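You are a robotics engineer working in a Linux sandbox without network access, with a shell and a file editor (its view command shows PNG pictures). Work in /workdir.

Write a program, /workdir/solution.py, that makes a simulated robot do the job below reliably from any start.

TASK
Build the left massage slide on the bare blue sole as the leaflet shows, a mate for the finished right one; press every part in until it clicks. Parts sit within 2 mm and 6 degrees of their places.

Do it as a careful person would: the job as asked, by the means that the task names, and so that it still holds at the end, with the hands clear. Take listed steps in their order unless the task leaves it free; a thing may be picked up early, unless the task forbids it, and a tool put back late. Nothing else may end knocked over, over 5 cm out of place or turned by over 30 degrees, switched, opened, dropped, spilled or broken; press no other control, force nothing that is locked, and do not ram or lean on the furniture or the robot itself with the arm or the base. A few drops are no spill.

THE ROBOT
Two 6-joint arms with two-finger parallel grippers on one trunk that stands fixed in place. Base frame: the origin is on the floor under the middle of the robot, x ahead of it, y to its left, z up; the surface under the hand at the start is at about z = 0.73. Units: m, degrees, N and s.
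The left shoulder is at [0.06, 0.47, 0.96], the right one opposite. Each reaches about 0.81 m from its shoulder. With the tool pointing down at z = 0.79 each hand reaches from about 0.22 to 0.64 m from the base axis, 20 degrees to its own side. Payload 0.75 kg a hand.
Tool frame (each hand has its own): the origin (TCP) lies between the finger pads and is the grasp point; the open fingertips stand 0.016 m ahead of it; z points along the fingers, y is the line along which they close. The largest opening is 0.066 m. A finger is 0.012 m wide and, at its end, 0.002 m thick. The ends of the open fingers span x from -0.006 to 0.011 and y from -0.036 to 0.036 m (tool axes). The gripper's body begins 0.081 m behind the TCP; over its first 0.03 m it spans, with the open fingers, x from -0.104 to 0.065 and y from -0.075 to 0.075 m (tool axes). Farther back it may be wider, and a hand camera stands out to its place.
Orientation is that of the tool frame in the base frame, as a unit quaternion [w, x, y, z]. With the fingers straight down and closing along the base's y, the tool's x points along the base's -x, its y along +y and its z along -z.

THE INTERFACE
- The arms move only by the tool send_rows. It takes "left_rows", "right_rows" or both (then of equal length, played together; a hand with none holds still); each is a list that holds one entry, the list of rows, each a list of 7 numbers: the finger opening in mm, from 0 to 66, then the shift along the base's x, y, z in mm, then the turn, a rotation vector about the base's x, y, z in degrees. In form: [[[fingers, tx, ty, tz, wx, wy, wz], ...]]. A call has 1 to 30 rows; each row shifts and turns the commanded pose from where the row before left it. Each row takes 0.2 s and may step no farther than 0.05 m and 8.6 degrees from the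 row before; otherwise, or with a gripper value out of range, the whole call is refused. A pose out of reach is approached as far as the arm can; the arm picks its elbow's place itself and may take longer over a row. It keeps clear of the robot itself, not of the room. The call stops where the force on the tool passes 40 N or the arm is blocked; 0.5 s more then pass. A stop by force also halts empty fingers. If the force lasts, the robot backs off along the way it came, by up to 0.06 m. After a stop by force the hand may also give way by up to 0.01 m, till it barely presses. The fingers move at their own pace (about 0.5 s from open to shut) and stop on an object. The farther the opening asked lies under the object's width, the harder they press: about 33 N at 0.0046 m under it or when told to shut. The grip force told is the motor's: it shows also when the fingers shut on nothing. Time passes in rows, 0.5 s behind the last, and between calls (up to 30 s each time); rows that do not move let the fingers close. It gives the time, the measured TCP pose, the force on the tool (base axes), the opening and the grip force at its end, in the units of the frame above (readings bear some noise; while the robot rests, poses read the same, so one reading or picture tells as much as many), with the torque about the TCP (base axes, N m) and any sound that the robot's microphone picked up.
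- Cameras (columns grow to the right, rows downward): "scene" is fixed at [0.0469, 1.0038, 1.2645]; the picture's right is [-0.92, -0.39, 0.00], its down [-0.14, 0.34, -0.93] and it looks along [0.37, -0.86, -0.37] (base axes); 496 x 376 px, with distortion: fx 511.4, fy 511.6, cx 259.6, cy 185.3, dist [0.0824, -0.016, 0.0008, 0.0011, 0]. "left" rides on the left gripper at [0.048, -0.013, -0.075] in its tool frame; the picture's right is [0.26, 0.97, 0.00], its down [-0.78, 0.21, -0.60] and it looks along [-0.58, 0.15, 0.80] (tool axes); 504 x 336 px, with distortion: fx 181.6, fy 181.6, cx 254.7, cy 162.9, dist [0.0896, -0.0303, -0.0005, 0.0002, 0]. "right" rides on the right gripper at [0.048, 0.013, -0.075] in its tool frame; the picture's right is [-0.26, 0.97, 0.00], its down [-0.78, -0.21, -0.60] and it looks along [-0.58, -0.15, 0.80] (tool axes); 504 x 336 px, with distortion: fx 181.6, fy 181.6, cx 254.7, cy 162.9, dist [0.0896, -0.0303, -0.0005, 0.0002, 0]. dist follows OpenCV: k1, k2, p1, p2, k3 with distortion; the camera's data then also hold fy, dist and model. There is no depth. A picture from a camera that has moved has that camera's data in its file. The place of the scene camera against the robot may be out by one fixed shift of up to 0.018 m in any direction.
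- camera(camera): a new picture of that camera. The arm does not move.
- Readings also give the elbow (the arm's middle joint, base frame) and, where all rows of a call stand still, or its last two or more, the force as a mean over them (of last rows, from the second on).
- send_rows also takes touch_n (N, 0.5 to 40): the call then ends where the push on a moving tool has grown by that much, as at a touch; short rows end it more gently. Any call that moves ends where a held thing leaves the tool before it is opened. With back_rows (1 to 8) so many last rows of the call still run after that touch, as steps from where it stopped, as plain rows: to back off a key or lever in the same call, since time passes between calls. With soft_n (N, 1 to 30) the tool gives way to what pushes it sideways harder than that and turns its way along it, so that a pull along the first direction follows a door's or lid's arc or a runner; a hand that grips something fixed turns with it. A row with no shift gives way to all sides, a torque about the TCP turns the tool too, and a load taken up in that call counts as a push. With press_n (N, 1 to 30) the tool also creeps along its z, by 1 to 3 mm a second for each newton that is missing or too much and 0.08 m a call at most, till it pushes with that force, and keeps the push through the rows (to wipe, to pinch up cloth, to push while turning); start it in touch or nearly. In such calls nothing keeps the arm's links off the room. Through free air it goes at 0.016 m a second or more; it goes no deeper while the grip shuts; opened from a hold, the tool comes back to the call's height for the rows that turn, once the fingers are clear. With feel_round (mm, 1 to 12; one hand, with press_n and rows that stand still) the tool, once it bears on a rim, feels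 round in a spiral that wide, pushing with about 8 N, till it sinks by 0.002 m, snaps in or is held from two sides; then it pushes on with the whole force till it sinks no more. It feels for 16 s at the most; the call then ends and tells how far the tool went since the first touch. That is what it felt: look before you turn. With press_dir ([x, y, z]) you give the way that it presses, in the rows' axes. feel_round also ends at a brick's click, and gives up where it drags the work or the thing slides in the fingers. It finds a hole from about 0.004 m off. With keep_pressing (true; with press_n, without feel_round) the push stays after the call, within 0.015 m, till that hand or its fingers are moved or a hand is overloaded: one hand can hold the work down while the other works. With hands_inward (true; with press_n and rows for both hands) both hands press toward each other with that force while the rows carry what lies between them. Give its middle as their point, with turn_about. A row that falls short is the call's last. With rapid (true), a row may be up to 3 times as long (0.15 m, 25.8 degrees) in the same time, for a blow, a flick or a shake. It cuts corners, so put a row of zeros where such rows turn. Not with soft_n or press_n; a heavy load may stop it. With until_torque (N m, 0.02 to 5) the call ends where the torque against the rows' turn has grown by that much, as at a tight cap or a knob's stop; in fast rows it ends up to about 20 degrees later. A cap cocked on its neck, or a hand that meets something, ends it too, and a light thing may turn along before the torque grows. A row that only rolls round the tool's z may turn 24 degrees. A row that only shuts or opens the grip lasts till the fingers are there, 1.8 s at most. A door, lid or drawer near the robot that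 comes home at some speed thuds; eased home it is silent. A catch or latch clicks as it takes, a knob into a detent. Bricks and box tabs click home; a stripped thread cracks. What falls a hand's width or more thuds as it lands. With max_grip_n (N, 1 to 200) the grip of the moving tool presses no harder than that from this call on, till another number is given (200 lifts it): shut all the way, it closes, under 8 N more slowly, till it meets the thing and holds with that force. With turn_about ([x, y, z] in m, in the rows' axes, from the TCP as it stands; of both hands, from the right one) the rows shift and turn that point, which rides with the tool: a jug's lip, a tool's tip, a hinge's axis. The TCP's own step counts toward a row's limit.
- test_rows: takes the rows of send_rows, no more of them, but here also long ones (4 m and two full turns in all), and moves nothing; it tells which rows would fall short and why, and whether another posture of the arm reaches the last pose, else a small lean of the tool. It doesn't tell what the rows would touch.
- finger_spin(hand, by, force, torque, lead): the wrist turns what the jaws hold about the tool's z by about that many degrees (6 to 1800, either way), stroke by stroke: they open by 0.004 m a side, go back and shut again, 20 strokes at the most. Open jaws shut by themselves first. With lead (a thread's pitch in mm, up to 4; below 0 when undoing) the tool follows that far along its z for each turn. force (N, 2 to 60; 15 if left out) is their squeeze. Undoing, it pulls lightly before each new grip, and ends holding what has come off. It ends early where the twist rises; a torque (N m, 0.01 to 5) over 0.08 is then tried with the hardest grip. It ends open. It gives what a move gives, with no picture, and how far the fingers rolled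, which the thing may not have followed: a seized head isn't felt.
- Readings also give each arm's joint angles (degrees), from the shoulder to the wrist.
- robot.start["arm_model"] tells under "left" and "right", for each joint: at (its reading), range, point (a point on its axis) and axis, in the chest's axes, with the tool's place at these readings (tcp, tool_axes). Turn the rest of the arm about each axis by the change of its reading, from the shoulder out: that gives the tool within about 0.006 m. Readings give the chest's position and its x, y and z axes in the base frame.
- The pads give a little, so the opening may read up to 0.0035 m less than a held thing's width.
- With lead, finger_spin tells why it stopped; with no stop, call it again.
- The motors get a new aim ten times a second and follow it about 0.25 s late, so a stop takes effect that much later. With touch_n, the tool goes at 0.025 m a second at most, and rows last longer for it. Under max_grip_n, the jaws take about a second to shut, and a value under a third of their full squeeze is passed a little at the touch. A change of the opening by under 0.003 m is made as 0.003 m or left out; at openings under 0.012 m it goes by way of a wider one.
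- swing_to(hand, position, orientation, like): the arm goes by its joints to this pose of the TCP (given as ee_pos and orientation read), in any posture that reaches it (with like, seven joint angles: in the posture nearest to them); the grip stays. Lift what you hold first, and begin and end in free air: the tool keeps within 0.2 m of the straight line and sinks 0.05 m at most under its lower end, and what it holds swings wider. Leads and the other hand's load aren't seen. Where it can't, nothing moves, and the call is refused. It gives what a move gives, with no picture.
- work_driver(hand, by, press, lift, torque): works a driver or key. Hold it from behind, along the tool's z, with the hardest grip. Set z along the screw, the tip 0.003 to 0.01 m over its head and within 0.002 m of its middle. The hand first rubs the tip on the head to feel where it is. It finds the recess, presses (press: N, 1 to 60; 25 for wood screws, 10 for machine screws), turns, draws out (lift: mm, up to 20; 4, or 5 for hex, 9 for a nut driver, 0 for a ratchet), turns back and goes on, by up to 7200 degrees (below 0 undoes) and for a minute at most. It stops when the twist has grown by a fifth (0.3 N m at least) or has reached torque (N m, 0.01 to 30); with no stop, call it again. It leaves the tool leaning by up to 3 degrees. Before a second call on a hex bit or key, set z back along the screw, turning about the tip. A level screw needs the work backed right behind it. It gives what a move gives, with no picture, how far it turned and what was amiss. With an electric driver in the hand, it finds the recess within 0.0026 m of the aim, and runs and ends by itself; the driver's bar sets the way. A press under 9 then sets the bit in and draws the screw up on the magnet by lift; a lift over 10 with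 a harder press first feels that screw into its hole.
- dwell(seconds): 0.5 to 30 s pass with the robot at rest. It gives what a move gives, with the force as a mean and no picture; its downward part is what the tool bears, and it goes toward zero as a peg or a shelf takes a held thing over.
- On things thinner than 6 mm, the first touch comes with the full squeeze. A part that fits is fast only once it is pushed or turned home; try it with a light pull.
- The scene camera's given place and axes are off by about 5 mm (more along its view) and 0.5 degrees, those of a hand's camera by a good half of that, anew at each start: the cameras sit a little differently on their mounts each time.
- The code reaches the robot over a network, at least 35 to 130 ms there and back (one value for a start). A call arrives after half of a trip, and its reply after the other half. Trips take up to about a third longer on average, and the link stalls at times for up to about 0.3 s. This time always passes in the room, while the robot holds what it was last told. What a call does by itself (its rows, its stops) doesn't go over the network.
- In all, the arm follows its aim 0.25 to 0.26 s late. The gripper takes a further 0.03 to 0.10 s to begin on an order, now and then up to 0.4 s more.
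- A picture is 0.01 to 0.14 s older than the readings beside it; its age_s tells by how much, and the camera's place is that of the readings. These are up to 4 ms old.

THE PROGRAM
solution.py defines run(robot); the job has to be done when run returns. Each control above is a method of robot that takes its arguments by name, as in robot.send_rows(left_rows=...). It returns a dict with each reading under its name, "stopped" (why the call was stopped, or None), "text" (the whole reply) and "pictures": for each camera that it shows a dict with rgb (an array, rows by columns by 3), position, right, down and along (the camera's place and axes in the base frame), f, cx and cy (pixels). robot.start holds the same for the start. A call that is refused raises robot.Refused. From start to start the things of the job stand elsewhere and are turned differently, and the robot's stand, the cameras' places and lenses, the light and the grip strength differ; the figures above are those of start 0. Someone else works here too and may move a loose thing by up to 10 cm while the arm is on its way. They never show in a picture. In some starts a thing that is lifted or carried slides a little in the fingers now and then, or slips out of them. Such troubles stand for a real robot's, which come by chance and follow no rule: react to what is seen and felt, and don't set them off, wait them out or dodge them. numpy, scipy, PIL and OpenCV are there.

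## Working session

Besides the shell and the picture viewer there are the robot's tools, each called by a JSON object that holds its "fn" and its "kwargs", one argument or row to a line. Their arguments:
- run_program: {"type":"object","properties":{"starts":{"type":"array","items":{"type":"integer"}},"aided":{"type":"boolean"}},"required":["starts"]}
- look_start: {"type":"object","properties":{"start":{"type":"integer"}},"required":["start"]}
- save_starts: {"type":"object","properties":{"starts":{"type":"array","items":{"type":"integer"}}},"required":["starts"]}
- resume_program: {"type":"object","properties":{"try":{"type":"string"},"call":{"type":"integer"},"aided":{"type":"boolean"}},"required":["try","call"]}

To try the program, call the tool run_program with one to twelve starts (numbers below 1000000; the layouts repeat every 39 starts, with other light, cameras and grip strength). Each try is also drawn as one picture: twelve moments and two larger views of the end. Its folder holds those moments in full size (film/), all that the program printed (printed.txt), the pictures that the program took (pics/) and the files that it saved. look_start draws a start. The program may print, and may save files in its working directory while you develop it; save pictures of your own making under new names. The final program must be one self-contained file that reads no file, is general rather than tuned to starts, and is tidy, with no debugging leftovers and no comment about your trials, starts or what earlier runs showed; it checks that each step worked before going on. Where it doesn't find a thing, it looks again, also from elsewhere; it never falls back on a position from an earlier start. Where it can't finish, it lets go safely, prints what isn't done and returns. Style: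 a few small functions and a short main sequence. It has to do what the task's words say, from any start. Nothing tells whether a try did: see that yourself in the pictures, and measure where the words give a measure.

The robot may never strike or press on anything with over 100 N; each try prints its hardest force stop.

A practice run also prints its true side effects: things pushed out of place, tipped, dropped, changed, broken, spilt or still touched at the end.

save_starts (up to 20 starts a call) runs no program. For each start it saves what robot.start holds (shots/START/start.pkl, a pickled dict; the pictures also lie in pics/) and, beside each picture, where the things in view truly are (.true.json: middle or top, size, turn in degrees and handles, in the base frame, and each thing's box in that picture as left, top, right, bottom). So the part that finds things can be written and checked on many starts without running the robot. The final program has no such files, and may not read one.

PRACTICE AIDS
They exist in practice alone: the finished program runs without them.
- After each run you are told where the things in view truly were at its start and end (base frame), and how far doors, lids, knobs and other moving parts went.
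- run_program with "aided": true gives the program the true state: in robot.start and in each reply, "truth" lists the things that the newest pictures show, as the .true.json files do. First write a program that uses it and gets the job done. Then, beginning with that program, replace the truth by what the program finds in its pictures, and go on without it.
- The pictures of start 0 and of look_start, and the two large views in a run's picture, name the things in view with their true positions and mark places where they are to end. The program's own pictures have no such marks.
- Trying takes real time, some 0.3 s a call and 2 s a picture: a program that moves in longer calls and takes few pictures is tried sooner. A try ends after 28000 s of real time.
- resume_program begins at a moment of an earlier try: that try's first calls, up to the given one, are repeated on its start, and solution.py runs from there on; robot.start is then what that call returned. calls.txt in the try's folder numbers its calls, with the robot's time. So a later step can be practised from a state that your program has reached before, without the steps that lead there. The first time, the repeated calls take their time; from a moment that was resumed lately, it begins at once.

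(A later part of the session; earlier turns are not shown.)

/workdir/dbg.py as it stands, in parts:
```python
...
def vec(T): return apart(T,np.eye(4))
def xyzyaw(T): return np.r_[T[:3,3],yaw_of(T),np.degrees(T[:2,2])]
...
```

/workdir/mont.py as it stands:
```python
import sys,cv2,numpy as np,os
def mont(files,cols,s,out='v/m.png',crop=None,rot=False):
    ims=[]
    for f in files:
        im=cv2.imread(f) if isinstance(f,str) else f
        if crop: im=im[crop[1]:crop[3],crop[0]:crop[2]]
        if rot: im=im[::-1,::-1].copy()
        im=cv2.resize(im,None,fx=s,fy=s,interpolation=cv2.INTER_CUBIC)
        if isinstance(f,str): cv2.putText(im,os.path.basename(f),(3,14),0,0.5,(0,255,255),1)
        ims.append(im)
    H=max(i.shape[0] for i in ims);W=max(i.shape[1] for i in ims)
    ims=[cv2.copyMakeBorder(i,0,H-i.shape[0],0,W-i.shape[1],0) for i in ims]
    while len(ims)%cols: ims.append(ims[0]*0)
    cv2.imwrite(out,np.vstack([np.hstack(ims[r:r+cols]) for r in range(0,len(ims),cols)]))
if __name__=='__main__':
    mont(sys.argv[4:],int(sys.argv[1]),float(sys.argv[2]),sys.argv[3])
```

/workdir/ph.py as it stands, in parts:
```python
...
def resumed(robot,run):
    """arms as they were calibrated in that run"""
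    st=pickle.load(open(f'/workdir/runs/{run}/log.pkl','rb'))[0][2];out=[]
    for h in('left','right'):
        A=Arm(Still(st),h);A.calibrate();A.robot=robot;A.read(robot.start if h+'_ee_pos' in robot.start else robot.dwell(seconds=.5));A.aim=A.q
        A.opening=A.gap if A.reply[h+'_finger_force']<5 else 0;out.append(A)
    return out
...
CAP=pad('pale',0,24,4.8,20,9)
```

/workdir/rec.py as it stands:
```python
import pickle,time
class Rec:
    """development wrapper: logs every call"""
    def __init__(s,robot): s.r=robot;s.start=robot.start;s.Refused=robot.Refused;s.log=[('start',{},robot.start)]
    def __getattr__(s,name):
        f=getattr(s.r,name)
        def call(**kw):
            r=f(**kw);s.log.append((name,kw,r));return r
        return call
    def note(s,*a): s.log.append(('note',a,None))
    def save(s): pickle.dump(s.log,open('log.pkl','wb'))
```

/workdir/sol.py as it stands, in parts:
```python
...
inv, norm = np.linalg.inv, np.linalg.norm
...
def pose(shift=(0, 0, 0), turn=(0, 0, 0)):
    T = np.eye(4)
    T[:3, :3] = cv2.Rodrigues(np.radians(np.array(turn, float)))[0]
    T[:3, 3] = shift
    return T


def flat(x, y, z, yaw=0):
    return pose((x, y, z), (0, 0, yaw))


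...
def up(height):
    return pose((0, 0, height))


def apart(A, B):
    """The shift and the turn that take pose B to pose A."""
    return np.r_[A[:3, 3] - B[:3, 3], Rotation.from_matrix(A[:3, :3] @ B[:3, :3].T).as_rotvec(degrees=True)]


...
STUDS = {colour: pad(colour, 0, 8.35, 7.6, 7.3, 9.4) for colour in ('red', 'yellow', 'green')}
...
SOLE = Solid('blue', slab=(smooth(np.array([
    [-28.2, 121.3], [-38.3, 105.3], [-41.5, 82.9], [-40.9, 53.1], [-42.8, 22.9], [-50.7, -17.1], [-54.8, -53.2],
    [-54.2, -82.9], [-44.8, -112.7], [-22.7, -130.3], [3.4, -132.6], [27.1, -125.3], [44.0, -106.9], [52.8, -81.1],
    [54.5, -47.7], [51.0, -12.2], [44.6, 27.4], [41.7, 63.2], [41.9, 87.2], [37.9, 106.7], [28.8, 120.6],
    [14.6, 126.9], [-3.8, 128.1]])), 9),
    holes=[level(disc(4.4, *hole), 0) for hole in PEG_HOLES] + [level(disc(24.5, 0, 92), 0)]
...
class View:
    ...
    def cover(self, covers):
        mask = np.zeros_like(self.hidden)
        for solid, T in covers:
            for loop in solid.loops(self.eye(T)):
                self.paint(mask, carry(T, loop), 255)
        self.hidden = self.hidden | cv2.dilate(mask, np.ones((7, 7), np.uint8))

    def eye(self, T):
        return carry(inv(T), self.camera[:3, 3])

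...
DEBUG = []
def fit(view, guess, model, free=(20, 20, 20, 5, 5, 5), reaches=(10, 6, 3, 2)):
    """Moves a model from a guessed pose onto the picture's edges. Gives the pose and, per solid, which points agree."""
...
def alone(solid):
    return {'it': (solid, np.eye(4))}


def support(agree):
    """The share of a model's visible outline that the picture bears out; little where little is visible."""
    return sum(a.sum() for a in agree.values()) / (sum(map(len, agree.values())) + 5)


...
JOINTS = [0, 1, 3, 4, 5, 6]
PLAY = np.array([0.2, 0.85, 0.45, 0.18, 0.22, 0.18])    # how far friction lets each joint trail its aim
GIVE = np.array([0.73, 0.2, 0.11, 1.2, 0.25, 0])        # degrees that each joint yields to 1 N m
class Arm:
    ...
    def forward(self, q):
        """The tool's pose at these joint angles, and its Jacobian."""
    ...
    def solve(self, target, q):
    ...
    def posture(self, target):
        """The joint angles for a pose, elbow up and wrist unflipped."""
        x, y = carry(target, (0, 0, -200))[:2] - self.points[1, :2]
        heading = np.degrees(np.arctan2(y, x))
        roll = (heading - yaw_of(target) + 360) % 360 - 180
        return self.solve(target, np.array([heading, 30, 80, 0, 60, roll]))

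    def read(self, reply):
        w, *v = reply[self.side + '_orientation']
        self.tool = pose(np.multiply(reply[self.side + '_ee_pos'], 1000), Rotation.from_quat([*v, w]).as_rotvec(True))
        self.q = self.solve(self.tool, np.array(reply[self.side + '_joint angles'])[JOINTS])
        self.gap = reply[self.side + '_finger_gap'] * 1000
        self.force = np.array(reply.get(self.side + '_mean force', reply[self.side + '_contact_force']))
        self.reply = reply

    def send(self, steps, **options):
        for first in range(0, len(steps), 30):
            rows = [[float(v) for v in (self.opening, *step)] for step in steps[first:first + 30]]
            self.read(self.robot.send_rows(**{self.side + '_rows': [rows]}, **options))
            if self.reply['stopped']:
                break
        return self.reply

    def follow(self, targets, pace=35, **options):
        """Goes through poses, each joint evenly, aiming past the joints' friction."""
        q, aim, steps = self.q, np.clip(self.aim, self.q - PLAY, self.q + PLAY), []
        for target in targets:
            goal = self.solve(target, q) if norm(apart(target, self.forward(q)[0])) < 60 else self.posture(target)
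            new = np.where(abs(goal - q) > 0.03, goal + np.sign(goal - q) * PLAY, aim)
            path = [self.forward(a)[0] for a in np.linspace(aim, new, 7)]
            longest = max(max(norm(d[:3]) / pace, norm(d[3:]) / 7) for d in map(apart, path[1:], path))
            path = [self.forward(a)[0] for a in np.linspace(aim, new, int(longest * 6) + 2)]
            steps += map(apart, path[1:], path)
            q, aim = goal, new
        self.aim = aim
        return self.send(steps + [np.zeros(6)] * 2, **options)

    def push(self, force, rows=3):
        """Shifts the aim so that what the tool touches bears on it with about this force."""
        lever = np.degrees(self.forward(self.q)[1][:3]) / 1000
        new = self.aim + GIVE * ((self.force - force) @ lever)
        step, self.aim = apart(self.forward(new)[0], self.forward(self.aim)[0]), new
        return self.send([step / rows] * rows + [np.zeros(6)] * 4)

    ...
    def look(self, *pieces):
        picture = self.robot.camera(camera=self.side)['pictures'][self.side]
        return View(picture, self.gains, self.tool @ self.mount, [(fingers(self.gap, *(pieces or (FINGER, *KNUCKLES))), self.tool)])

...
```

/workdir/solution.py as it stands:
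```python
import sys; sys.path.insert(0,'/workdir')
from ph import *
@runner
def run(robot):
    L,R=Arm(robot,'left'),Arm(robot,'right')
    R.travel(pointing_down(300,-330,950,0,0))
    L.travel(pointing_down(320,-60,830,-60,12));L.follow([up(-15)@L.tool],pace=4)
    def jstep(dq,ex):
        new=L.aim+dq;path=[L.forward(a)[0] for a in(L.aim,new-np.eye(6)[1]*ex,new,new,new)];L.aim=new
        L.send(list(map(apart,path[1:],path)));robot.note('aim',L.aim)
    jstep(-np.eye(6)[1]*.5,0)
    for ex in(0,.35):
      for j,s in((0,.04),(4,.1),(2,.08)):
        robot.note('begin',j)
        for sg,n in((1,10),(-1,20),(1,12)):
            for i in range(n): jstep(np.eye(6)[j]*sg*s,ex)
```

View /workdir/v/m.png

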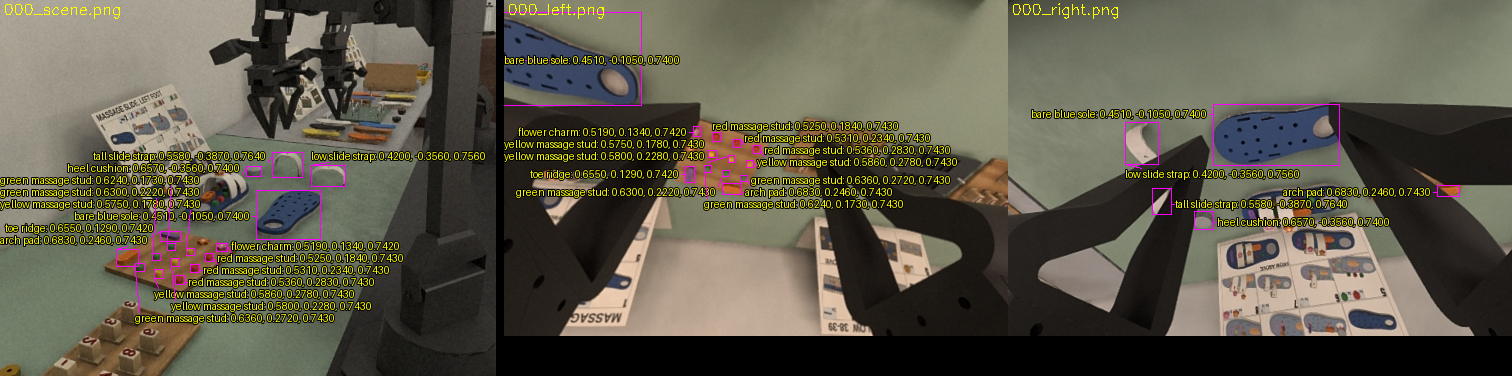

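```bash
cd /workdir && cat runs/012_start0/solution.py; cat runs/012_start0/printed.txt | cut -c1-170; cat runs/013_start0/solution.py; cat runs/015_start0/solution.py
```

```text
import sys; sys.path.insert(0,'/workdir')
from ph import *
import lay
CAP=pad('pale',0,24,4.8,20,9)
@runner
def run(robot):
    L,R=Arm(robot,'left'),Arm(robot,'right')
    W=lay.layout(0)
    print(L.calibrate(),R.calibrate())
    L.travel(pointing_down(330,400,950,0,0))
    C=flat(*W['cushion'][:3,3]);S=W['sole']
    G=grasp(0,0,3,10,20)
    R.travel(up(70)@C@G)
    for h in(25,6):
        C,_=sight(R,C,alone(CUSHION),'cushion',free=(15,15,8,1.5,1.5,.01),reaches=(16,10,6,3,2))
        R.follow([up(h)@level_(C)@G],pace=15)
    C,_=sight(R,C,alone(CUSHION),'cushion',free=(5,5,5,1.5,1.5,.01))
    R.follow([level_(C)@G],pace=5);print('err',apart(level_(C)@G,R.tool))
    R.grip(0);say(R,'grip')
    H=inv(R.tool)@C
    R.follow([up(40)@R.tool],pace=15)
    seat=flat(0,92,0,35-yaw_of(S))
    R.travel(up(50)@S@seat@inv(H))
    for h in(20,13,12):
        v=R.look()
        C,_=sight(R,R.tool@H,alone(CUSHION),'held',free=(1,1,1,1,1,.01),reaches=(4,3,2),view=v);H=inv(R.tool)@C
        S,_=sight(R,S,alone(SOLE),'sole',free=(20,20,20,5,5,5),reaches=(20,14,10,6,3,2) if h>15 else (6,3,2),covers=[(CUSHION,C)],view=v)
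        print('rel',vec(inv(S@seat)@C))
        R.follow([S@seat@up(h)@inv(H)],pace=10)
    for h in(8,4,0):
        R.follow([S@seat@up(h)@inv(H)],pace=2);say(R,'down');print('rel',vec(inv(S@seat)@R.tool@H))
        if R.force[2]>7: break
    for f in(8,8,12,16,20):
        R.push(np.array([0,0,f]));say(R,f'push{f}');print('rel',vec(inv(S@seat)@R.tool@H))
        if 'snap' in R.reply['text']: break
    R.relax();say(R,'relaxed')
    M={'sole':(SOLE,np.eye(4)),'c':(CAP,flat(0,92,0))}
    S,v=sight(R,S,M,'sole',reaches=(6,3,2))
    robot.note('drag')
    now=level_(S);goal=flat(375,-35,S[2,3],-90);H=inv(now)@R.tool
    a,b=carry(now,(0,92,0)),carry(goal,(0,92,0));path=[]
    for t in np.linspace(0,1,13)[1:]:
        path.append(flat(*(a+(b-a)*t),yaw_of(now)+(-90-yaw_of(now))*t)@flat(0,-92,0)@H)
    print([R.posture(p).round() for p in path[::4]],R.posture(path[-1]))
    for p in path[:3],path[3:6],path[6:9],path[9:]:
        R.follow(p,pace=8);say(R,'drag')
        S,v=sight(R,R.tool@inv(H),M,'sole',free=(10,10,10,3,3,10),reaches=(14,10,6,3,2))
    R.grip(60);R.follow([up(50)@R.tool],pace=15)
    R.travel(pointing_down(300,-330,950,0,0))
0.95 0.9661016949152542
  cushion [ 657.6  -354.58  740.19    0.     -0.21    1.67] sup 0.95 182 sd [0.17 0.09 0.35 0.81 1.08 0.01]
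  cushion [ 656.77 -351.92  740.9     0.02   -0.62    2.46] sup 0.94 189 sd [0.13 0.06 0.23 0.61 0.93 0.01]
  cushion [ 656.4  -350.59  740.79   -0.02    0.09    3.59] sup 0.91 186 sd [0.13 0.07 0.21 0.64 0.79 0.01]
err [-1.48 -0.6  -0.31 -0.03  0.59 -0.04]
grip [ 655.1 -350.   760.2] F [-3.9 -1.   2.4] gap 44.7 
  held [456.72 -10.15 802.27  35.24   0.12  -0.82] sup 0.68 142 sd [0.23 0.13 0.26 0.73 0.89 0.01]
  sole [ 451.07 -100.5   748.86   -2.28   -2.7     1.19] sup 0.97 260 sd [0.18 0.09 0.34 0.27 0.41 0.12]
rel [ 2.08 -4.83 54.95  3.27  1.13 -0.47]
  held [452.83 -13.36 764.73  35.78  -2.44   1.1 ] sup 0.89 145 sd [0.14 0.08 0.21 0.65 0.65 0.01]
  sole [449.86 -98.26 749.67  -2.02  -2.27   1.35] sup 0.96 205 sd [0.15 0.09 0.25 0.21 0.25 0.11]
rel [-4.09 -6.19 16.93  0.1  -0.29 -0.21]
  held [451.04  -8.8  758.37  36.19  -1.75   1.71] sup 0.93 146 sd [0.14 0.08 0.21 0.63 0.64 0.01]
  sole [449.31 -98.23 750.14  -2.17  -2.05   1.64] sup 0.96 143 sd [0.19 0.1  0.34 0.26 0.31 0.14]
rel [-2.8  -1.41 10.73  0.12  0.28  0.38]
down [452.3  -5.8 776.8] F [-6.8 -7.7  2.8] gap 46.5 
rel [ 1.81  0.31  9.26 -0.06 -0.22 -0.05]
down [451.4  -7.5 771.3] F [-3.5 -4.1  3.5] gap 46.5 
rel [ 0.02 -0.31  3.75 -0.1  -0.24  0.2 ]
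down [452.4  -6.5 770.9] F [-4.6 -5.5  5.4] gap 46.5 
rel [ 1.43  0.03  3.35  0.2  -0.27 -0.22]
push8 [453.1  -6.1 768.9] F [-3.4 -3.7  7.4] gap 46.5 
rel [ 2.12  0.08  1.33  0.38  0.02 -0.95]
push8 [452.6  -6.  768. ] F [-1.4 -2.1  8.7] gap 46.5 
rel [ 1.76  0.43  0.45  0.17 -0.   -0.36]
push12 [452.7  -6.  767.9] F [ 5.2  6.4 12.8] gap 46.5 
rel [ 1.84  0.42  0.35  0.28 -0.03 -0.35]
push16 [453.   -5.7 767.8] F [-0.8 -0.8 14.5] gap 46.5 
rel [ 2.26  0.49  0.25  0.3  -0.01 -0.49]
push20 [453.3  -5.7 767. ] F [ 2.4  3.2 18.8] gap 46.5  heard: snap
rel [ 2.63  0.4  -0.55  0.44 -0.41 -0.45]
relaxed [453.   -5.6 767.1] F [-0.2 -0.4  0.8] gap 46.5 
  sole [449.83 -96.64 749.52  -2.5   -2.7    1.12] sup 0.71 272 sd [0.2  0.07 0.24 0.17 0.19 0.13]
[array([51., 52., 67., -7., 41., 17.]), array([ 54.,  55.,  61., -19.,  50.,  55.]), array([ 54.,  61.,  48., -22.,  67.,  83.])] [ 53.97  70.92  28.41 -21.31  83.52  98.
drag [453.8  -9.  768.9] F [-6.8 -8.4  6.5] gap 46.5 
  sole [421.3  -94.09 749.76 -21.59  -3.51   1.42] sup 0.7 279 sd [0.18 0.07 0.21 0.16 0.18 0.12]
drag [453.8 -12.6 770.2] F [-7.2 -7.5  6.7] gap 46.5 
  sole [394.05 -81.23 749.65 -41.82  -3.75   2.03] sup 0.74 290 sd [0.15 0.06 0.18 0.14 0.17 0.1 ]
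drag [461.2 -20.5 771.1] F [-7.1 -7.2  6.1] gap 46.5 
  sole [380.86 -62.88 749.22 -63.02  -3.54   2.83] sup 0.75 296 sd [0.16 0.06 0.18 0.13 0.17 0.1 ]
drag [460.7 -26.  769.6] F [-7.6 -6.   8.1] gap 46.5 
  sole [371.57 -43.31 745.69 -79.67  -4.17   2.12] sup 0.73 303 sd [0.16 0.06 0.19 0.13 0.17 0.11]
import sys; sys.path.insert(0,'/workdir')
from ph import *
import lay
@runner
def run(robot):
    L,R=resumed(robot,'012_start0')
    B=lay.layout(0)['board'];S=flat(375.4,-49.8,750,-85)
    M={'sole':(SOLE,np.eye(4)),'c':(CAP,flat(0,92,0))}
    name='red1';solid,place=BOARDM[name]
    G=grasp(0,0,2,-20,10)
    L.opening=40
    L.travel(up(70)@B@place@G)
    for h in(20,5):
        B,_=sight(L,B,BOARDM,'board',free=(15,15,8,4,4,4),reaches=(16,10,6,3,2))
        L.follow([B@place@up(h)@G],pace=15)
    B,_=sight(L,B,BOARDM,'board',free=(5,5,5,2,2,2),reaches=(6,3,2))
    L.follow([B@place@G],pace=5);print('err',apart(B@place@G,L.tool))
    L.grip(0);say(L,'grip')
    B,_=sight(L,B,BOARDM,'board',free=(5,5,5,2,2,2),reaches=(6,3,2))
    H=inv(L.tool)@B@place;print(vec(H))
    for h in(6,14,40):
        L.follow([B@place@up(h)@inv(H)],pace=3 if h<20 else 15);say(L,'lift')
    C,_=sight(L,L.tool@H,alone(solid),'held',free=(2,2,2,2,2,.01),reaches=(6,3,2));print(vec(inv(L.tool)@C));H=inv(L.tool)@C
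    seat=flat(28,-75,0,-35+85)
    L.travel(up(50)@S@seat@inv(H));print(L.q)
    for h in(22,14,12,12):
        v=L.look()
        C,_=sight(L,L.tool@H,alone(solid),'held',free=(1,1,1,.5,.5,.01),reaches=(4,3,2),view=v);H=inv(L.tool)@C
        S,_=sight(L,S,M,'sole',free=(20,20,20,5,5,5),reaches=(20,14,10,6,3,2) if h>15 else (6,3,2),covers=[(solid,C)],view=v)
        print('rel',vec(inv(S@seat)@C))
        L.follow([S@seat@up(h)@inv(H)],pace=10)
    L.look()
    pickle.dump((S,H,seat),open('state.pkl','wb'))
import sys; sys.path.insert(0,'/workdir')
from ph import *
@runner
def run(robot):
    L,R=resumed(robot,'012_start0')
    S,H,seat=pickle.load(open('/workdir/runs/013_start0/state.pkl','rb'))
    M={'sole':(SOLE,np.eye(4)),'c':(CAP,flat(0,92,0))};solid=STUDS['red']
    seat=flat(28,-75,0,-67+85);H=flat(0,0,0)@H@flat(0,0,0,-32)
    def see():
        nonlocal S,H
        v=L.look()
        C,ag=fit(v,L.tool@H,alone(solid),(1,1,1,.3,.3,.01),(4,3,2));H=inv(L.tool)@C;n=len(DEBUG[-1]['r'])
        v.cover([(solid,C)]);S,_=fit(v,S,M,(5,5,5,3,3,3),(6,3,2));DEBUG.clear()
        return vec(inv(S@seat)@C)[:5]
    rel=lambda:vec(inv(S@seat)@L.tool@H)[:3]
    L.follow([S@seat@up(14)@inv(H)],pace=5);print(see(),vec(H))
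    for mode,off in[(0,(0,0)),(0,(1,0)),(0,(-1,0)),(0,(0,1.5)),(0,(0,-1.5)),(0,(2,0)),(0,(-2,0)),(0,(0,2.5)),(1,(3,0)),(1,(-3,0)),(1,(0,3)),(1,(0,-3)),(1,(2,2))]:
        aimat=lambda h:S@seat@pose((*off,h))@inv(H)
        for h in(14,12,11):
            L.follow([aimat(h)],pace=4);e=see()
        print(mode,off,'at',e)
        if mode==0:
            for h in(8,5):
                L.follow([aimat(h)],pace=1.5);print('   ',h,rel(),L.force.round(1))
            for f in(6,6):
                L.push(np.array([0,0,f]));print('    push',rel(),L.force.round(1))
        else:
            t=L.reply['time'];L.send([np.zeros(6)]*5,press_n=6,press_dir=[0,0,-1],feel_round=4);say(L,'    feel');print('   ',L.reply['time']-t)
        print('    end',see(),vec(H)[:3],'sole',xyzyaw(S)[:4])
        if 'snap' in L.reply['text']: print('SNAP');break
        L.relax()
        for i in range(3):
            e=rel()
            if e[2]>11: break
            L.follow([S@seat@pose((*e[:2],14))@inv(H)],pace=2)
```

```bash
cd /workdir && cat runs/013_start0/printed.txt | cut -c1-170; ls runs/013_start0; python -c "
import cv2
im=cv2.imread('runs/013_start0/film.png');print(im.shape)"
```

```text
  board [582.34 224.97 744.56  -5.52  -1.41   1.31] sup 0.95 795 sd [0.07 0.05 0.12 0.12 0.08 0.05]
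  board [581.02 226.57 744.82  -5.47  -1.49   1.32] sup 0.93 638 sd [0.08 0.05 0.11 0.12 0.07 0.05]
  board [580.62 226.9  744.75  -5.43  -1.48   1.24] sup 0.92 610 sd [0.08 0.05 0.1  0.12 0.07 0.06]
err [ 1.82 -0.22  2.28 -0.2  -0.29  0.27]
grip [530.  231.8 760.6] F [-5.4  2.   8.3] gap 15.3 
  board [582.38 226.66 745.47  -5.3   -2.6    1.44] sup 0.96 181 sd [0.12 0.14 0.66 0.15 0.61 0.08]
[   1.01    0.86   17.66  -29.76 -168.75    2.97]
lift [527.6 233.9 760.6] F [ 8.9 -4.4 -3.5] gap 15.3 
lift [526.9 234.3 771. ] F [ 5.5 -2.8 -5.1] gap 15.3 
lift [528.9 231.6 802.1] F [ 1.7 -1.  -4.3] gap 15.3 
  held [531.4  230.43 784.57  -5.16  -2.74   1.42] sup 0.69 11 sd [1.04 0.49 1.72 1.99 1.99 0.01]
[   0.91    0.2    17.73  -29.76 -168.78    3.05]
[66.84 55.53 47.73 -1.63 68.42 12.25]
  held [302.87 -82.69 796.64 -35.01  -0.07  -0.41] sup 0.69 11 sd [0.54 0.43 0.86 0.5  0.5  0.01]
  sole [371.64 -56.63 749.3  -84.45  -0.05   1.57] sup 0.99 444 sd [0.06 0.08 0.21 0.16 0.34 0.05]
rel [-1.74  8.22 46.67  1.64  1.12 -0.56]
  held [300.88 -87.44 768.91 -34.38  -0.23   0.75] sup 0.69 11 sd [0.55 0.42 0.86 0.5  0.5  0.01]
  sole [371.48 -54.94 749.1  -84.31  -0.08   1.47] sup 0.99 378 sd [0.06 0.07 0.22 0.15 0.28 0.06]
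rel [-0.24  2.63 19.06  0.68  0.28 -0.08]
  held [299.2  -87.93 761.03 -33.91  -0.04   1.59] sup 0.67 10 sd [0.54 0.46 0.86 0.5  0.5  0.01]
  sole [371.54 -54.51 749.17 -84.31  -0.12   1.56] sup 0.98 356 sd [0.06 0.07 0.23 0.15 0.26 0.06]
rel [-1.26  1.03 11.09 -0.07  0.05  0.4 ]
  held [299.18 -88.12 758.92 -34.11   0.11   1.37] sup 0.67 10 sd [0.54 0.46 0.86 0.5  0.5  0.01]
  sole [371.5  -54.58 749.03 -84.3   -0.06   1.51] sup 0.98 350 sd [0.06 0.07 0.23 0.15 0.26 0.06]
rel [-1.24  1.    9.07  0.02  0.22  0.18]
calls.txt
d01_board.png
d02_board.png
d03_board.png
d04_board.png
d05_held.png
d06_held.png
d07_sole.png
d08_held.png
d09_sole.png
d10_held.png
d11_sole.png
d12_held.png
d13_sole.png
film
film.png
log.pkl
pics
printed.txt
solution.py
state.pkl
(1000, 1280, 3)
```

```bash
cd /workdir && python mont.py 2 0.75 v/m.png runs/013_start0/d03_board.png runs/013_start0/d05_held.png runs/013_start0/d07_sole.png runs/013_start0/d13_sole.png
```

```text
(no output)
```

View /workdir/v/m.png

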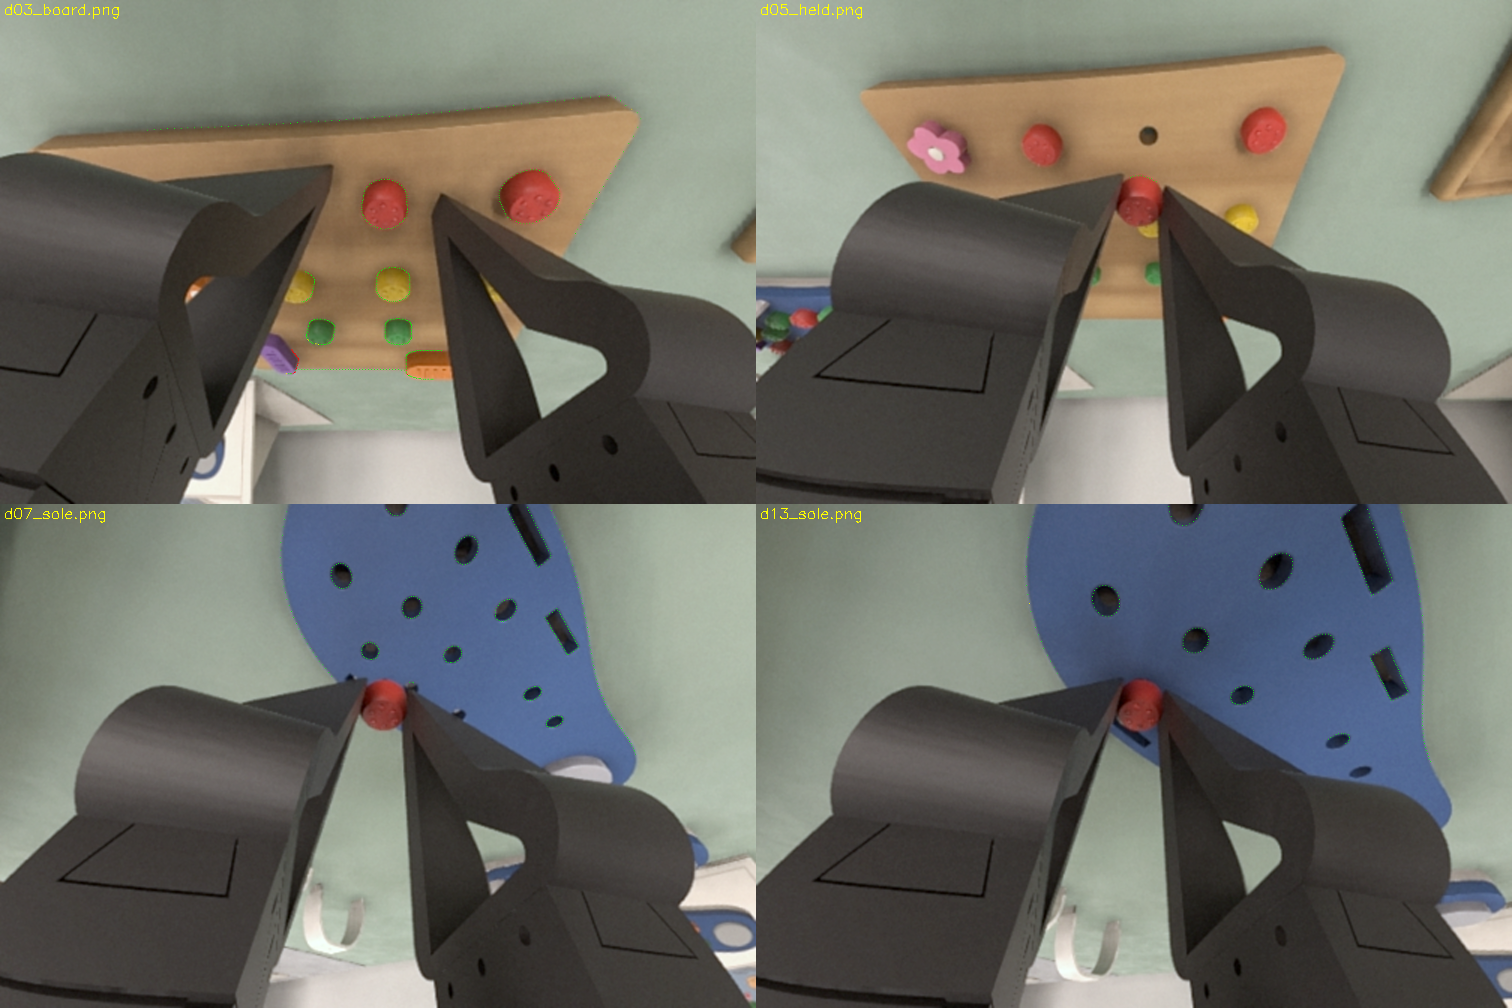

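```bash
cd /workdir && python - <<'E'
s=open('sol.py').read()
a=s.index("    def follow(self");b=s.index("    def push(self")
s=s[:a]+'''    def drive(self, goals, pace=35, **options):
        """Goes through joint angles: first takes up each joint's slack, then turns all evenly."""
        q, aims, steps = self.q, [np.clip(self.aim, self.q - PLAY, self.q + PLAY)], []
        for goal in goals:
            lead = np.where(abs(goal - q) > 0.03, np.sign(goal - q) * PLAY, aims[-1] - q)
            aims += [q + lead, goal + lead]
            q = goal
        for number, ends in enumerate(zip(aims, aims[1:])):
            path = [self.forward(a)[0] for a in np.linspace(*ends, 7)]
            longest = max(max(norm(d[:3]) / (pace if number % 2 else 20), norm(d[3:]) / 7) for d in map(apart, path[1:], path))
            path = [self.forward(a)[0] for a in np.linspace(*ends, int(np.ceil(longest * 6)) + 1)]
            steps += map(apart, path[1:], path)
        self.aim = aims[-1]
        return self.send(steps + [np.zeros(6)] * 2, **options)

    def follow(self, targets, pace=35, **options):
        goals = [self.q]
        for target in targets:
            near = norm(apart(target, self.forward(goals[-1])[0])) < 60
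            goals.append(self.solve(target, goals[-1]) if near else self.posture(target))
        return self.drive(goals[1:], pace, **options)

    def nudge(self, target, held, pace=2):
        """A small move of what is held, by the wrist and a sinking shoulder: the other joints stick too much."""
        part, J = self.tool @ held, self.forward(self.q)[1]
        J[:3] += np.radians(np.cross(J[3:].T, part[:3, 3] - self.tool[:3, 3])).T
        miss, step = apart(target, part), np.zeros(6)
        miss[2] = min(miss[2], 0)
        step[[1, 3, 4, 5]] = np.linalg.solve(J[np.ix_([0, 1, 2, 5], [1, 3, 4, 5])], miss[[0, 1, 2, 5]])
        step[1] = max(step[1], 0)
        return self.drive([self.q + step], pace)

'''+s[b:]
s=s.replace("PLAY = np.array([0.2, 0.85, 0.45, 0.18, 0.22, 0.18])","PLAY = np.array([0.17, 0.65, 0.15, 0.12, 0.05, 0.12])")
open('sol.py','w').write(s)
E
cat > solution.py <<'E'
import sys; sys.path.insert(0,'/workdir')
from ph import *
@runner
def run(robot):
    L,R=resumed(robot,'012_start0')
    S,H,seat=pickle.load(open('/workdir/runs/013_start0/state.pkl','rb'))
    M={'sole':(SOLE,np.eye(4)),'c':(CAP,flat(0,92,0))};solid=STUDS['red']
    seat=flat(28,-75,0,-67+85);H=H@flat(0,0,0,-32)
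    def see():
        nonlocal S,H
        v=L.look()
        C,ag=fit(v,L.tool@H,alone(solid),(1,1,1,.3,.3,.01),(4,3,2));H=inv(L.tool)@C
        v.cover([(solid,C)]);S,ag=fit(v,S,M,(20,20,20,5,5,5),(20,14,10,6,3,2));DEBUG.clear()
        return np.r_[vec(inv(S@seat)@C),support(ag)]
    rel=lambda:vec(inv(S@seat)@L.tool@H)[:3].round(1)
    L.follow([S@seat@up(20)@inv(H)],pace=5);print(see(),vec(H))
    for off in[(0,0),(1,0),(-1,0),(0,1.5),(0,-1.5),(2,0),(-2,0),(0,2.5),(0,-2.5),(0,0)]:
        at=lambda h:S@seat@pose((*off,h))
        L.follow([at(16)@inv(H)],pace=4);a=rel();L.nudge(at(13),H);b=rel();e=see()
        print(off,a,b,'saw',e,'sole',xyzyaw(S)[:4]);out=[]
        for i in range(14):
            e=rel();ok=norm(e[:2]-off)<.7 or e[2]<11
            L.nudge(at(e[2]-(1.2 if ok else 0)),H);out.append(f'{rel()}{L.force[2]:.0f}')
            if rel()[2]<5 or L.force[2]>7: break
        print('   ',*out)
        print('    end',see(),vec(H)[:3],'sole',xyzyaw(S)[:4])
        if 'snap' in L.reply['text']: print('SNAP');break
        L.follow([up(24-rel()[2])@L.tool],pace=3);print('    up',rel())
        see()
E
```

```text
(no output)
```

{"fn": "resume_program", "kwargs": {
  "try": "013_start0",
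  "call": 63
}}

```text
start 0: the program ran to its end; ended at 322 s after 180 calls; force stops 0; side effects: massage knob2 is still touched; picture: runs/018_start0/film.png
truly, at the start (base frame, m): bare blue sole middle [0.451, -0.105, 0.74], turned 177.0 degrees; heel cushion middle [0.657, -0.356, 0.74], turned 167.0 degrees; arch pad middle [0.683, 0.246, 0.743], turned 173.0 degrees; toe ridge middle [0.655, 0.129, 0.742], turned 173.0 degrees; red massage stud middle [0.536, 0.283, 0.743], turned 173.0 degrees; yellow massage stud middle [0.586, 0.278, 0.743], turned 173.0 degrees; red massage stud middle [0.531, 0.234, 0.743], turned 173.0 degrees; yellow massage stud middle [0.58, 0.228, 0.743], turned 173.0 degrees; green massage stud middle [0.636, 0.272, 0.743], turned 173.0 degrees; yellow massage stud middle [0.575, 0.178, 0.743], turned 173.0 degrees; green massage stud middle [0.63, 0.222, 0.743], turned 173.0 degrees; red massage stud middle [0.525, 0.184, 0.743], turned 173.0 degrees; green massage stud middle [0.624, 0.173, 0.743], turned 173.0 degrees; low slide strap middle [0.42, -0.356, 0.756], turned -169.0 degrees; tall slide strap middle [0.558, -0.387, 0.764], turned -178.0 degrees; flower charm middle [0.519, 0.134, 0.742], turned 173.0 degrees
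truly, at the end (base frame, m): bare blue sole middle [0.369, -0.042, 0.74], turned 90.0 degrees; heel cushion middle [0.463, -0.043, 0.749], turned 110.0 degrees; arch pad middle [0.681, 0.247, 0.743], turned 173.0 degrees; toe ridge middle [0.652, 0.131, 0.742], turned 173.0 degrees; red massage stud middle [0.534, 0.285, 0.743], turned 172.0 degrees; yellow massage stud middle [0.584, 0.279, 0.743], turned 172.0 degrees; red massage stud middle [0.296, -0.068, 0.766], turned 140.0 degrees; yellow massage stud middle [0.578, 0.229, 0.743], turned 173.0 degrees; green massage stud middle [0.634, 0.274, 0.743], turned 172.0 degrees; yellow massage stud middle [0.572, 0.18, 0.743], turned 173.0 degrees; green massage stud middle [0.628, 0.224, 0.743], turned 173.0 degrees; red massage stud middle [0.522, 0.186, 0.743], turned 173.0 degrees; green massage stud middle [0.622, 0.174, 0.743], turned 173.0 degrees; low slide strap middle [0.42, -0.356, 0.756], turned -169.0 degrees; tall slide strap middle [0.558, -0.387, 0.764], turned -178.0 degrees; flower charm middle [0.516, 0.137, 0.742], turned 173.0 degrees
.5 13.9]
(2, 0) [ 2.  -1.1 18.7] [ 4.8  1.6 19.4] saw [ 4.84  1.47 19.21  0.26 -0.76  0.22  0.99] sole [371.99 -49.03 749.34 -87.16]
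    [ 3.9 -0.2 18.2]1 [ 1.1  0.7 16.2]0 [ 0.2  0.5 16.3]1 [ 2.7 -0.3 16.3]1 [ 2.3  0.1 16.1]0 [ 2.4  1.2 16. ]1 [ 0.5 -0.8 14.5]1 [ 1.  -0.8 15. ]2 [ 3.7  1.  15.2]2 [ 1.   0.9 14.5]1 [ 2.1 -0.6 14.6]2 [ 2.7  0.7 13.1]1 [ 2.6 -0.8 12.8]1 [ 0.6  0.5 12.4]2
    end [ 0.61  0.62 12.57 -0.14  0.23  0.01  0.99] [ 1.49 -0.04 16.53] sole [371.89 -48.89 749.43 -87.16]
    up [-1.1  0.5 16.7]
(-2, 0) [-0.8  0.4 18.5] [-2.3  0.5 15.5] saw [-2.33  0.25 15.34 -0.08  0.03  0.01  0.98] sole [372.05 -49.02 749.62 -87.05]
    [-1.8  0.1 15.3]2 [-1.1  0.1 15.2]1 [-1.2 -1.4 15.1]1 [-3.8  0.  14.3]1 [-3.4 -0.1 13.9]2 [-0.4 -0.1 13.9]2 [-0.5 -0.2 13.7]1 [-2.4 -0.2 13. ]0 [-2.4  1.3 12.7]1 [-2.7  0.1 12.4]2 [-1.2  0.2 12.1]2 [-2.   0.  10.1]3 [-2.1 -0.4  9.7]1 [-2.1 -0.5  9.6]2
    end [-1.34 -0.76  9.2   0.   -0.17  0.13  0.98] [ 1.58 -0.07 16.4 ] sole [372.22 -48.53 749.71 -87.34]
    up [-4.2 -1.2 15.8]
(0, 2.5) [ 2.   3.8 20.8] [ 3.4  2.3 19.7] saw [ 3.2   2.54 19.59 -0.36 -0.91 -0.26  0.98] sole [371.69 -48.67 749.54 -87.49]
    [-1.   2.4 17.2]1 [-1.2  2.5 15.9]2 [-0.1  2.6 15.8]2 [ 0.3  2.7 13.7]2 [ 0.2  2.9 13. ]3 [-0.2  1.  12. ]3 [-0.9  2.8 10.3]2 [-0.8  2.8 10.1]4 [ 3.   2.1 10. ]4 [ 2.7  2.2 10. ]5 [-0.7  2.2 10.1]6 [-0.3  2.3  9.9]11
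    end [ 1.01  2.17 10.29 -0.46  0.33  0.37  0.98] [ 1.48 -0.02 16.42] sole [371.78 -47.72 749.46 -87.89]
    up [-3.   2.7 12.5]
(0, -2.5) [ 0.  -1.9 15.2] [-2.5 -2.4 10.4] saw [-2.35 -2.36 10.34 -0.29  0.35  0.13  0.98] sole [371.85 -47.42 749.71 -87.8 ]
    [ 1.5 -2.5 11.2]0 [ 0.1 -2.8 11. ]-0 [-0.1 -2.8 11. ]0 [ 0.  -2.9 11. ]1 [ 0.1 -2.9 11. ]2 [ 1.2 -1.4 10.8]2 [ 1.2 -1.6 10.1]5 [ 0.2 -2.3  9.6]2 [-0.1 -1.7  9.1]3 [ 0.7 -1.8  9. ]5 [-0.1 -3.   6. ]2 [-1.6 -3.5  2.5]3
    end [-0.84 -0.35  2.23 -0.81  0.12  0.04  0.98] [ 1.44  0.04 16.65] sole [368.87 -47.89 749.75 -87.91]
    up [-3.4 -1.5 14.3]
(0, 0) [ 2.1 -2.6 18.3] [-2.2 -0.4 13.5] saw [-2.29 -0.55 13.73  0.62  0.5  -0.22  0.99] sole [367.37 -47.03 749.61 -88.99]
    [-0.1 -0.6 14.7]2 [ 0.3  1.  14.9]2 [ 1.3  1.  14.6]1 [ 0.1 -0.8 13.2]0 [-1.2 -0.9 12.7]1 [ 0.9  0.4 14.7]2 [ 1.1 -0.7 14.3]1 [-1.6  0.4 13.9]1 [-0.9 -1.  14.1]2 [-0.3  0.3 14.3]2 [ 1.3  0.4 14.4]2 [ 0.5 -0.8 13. ]1 [ 0.4 -0.8 12.7]2 [ 0.   0.7 12.2]2
    end [ 0.12  0.76 12.26  1.19  0.04  0.34  0.98] [ 1.58 -0.1  16.45] sole [367.29 -46.94 749.32 -89.01]
    up [-3.2  0.7 15.9]
```

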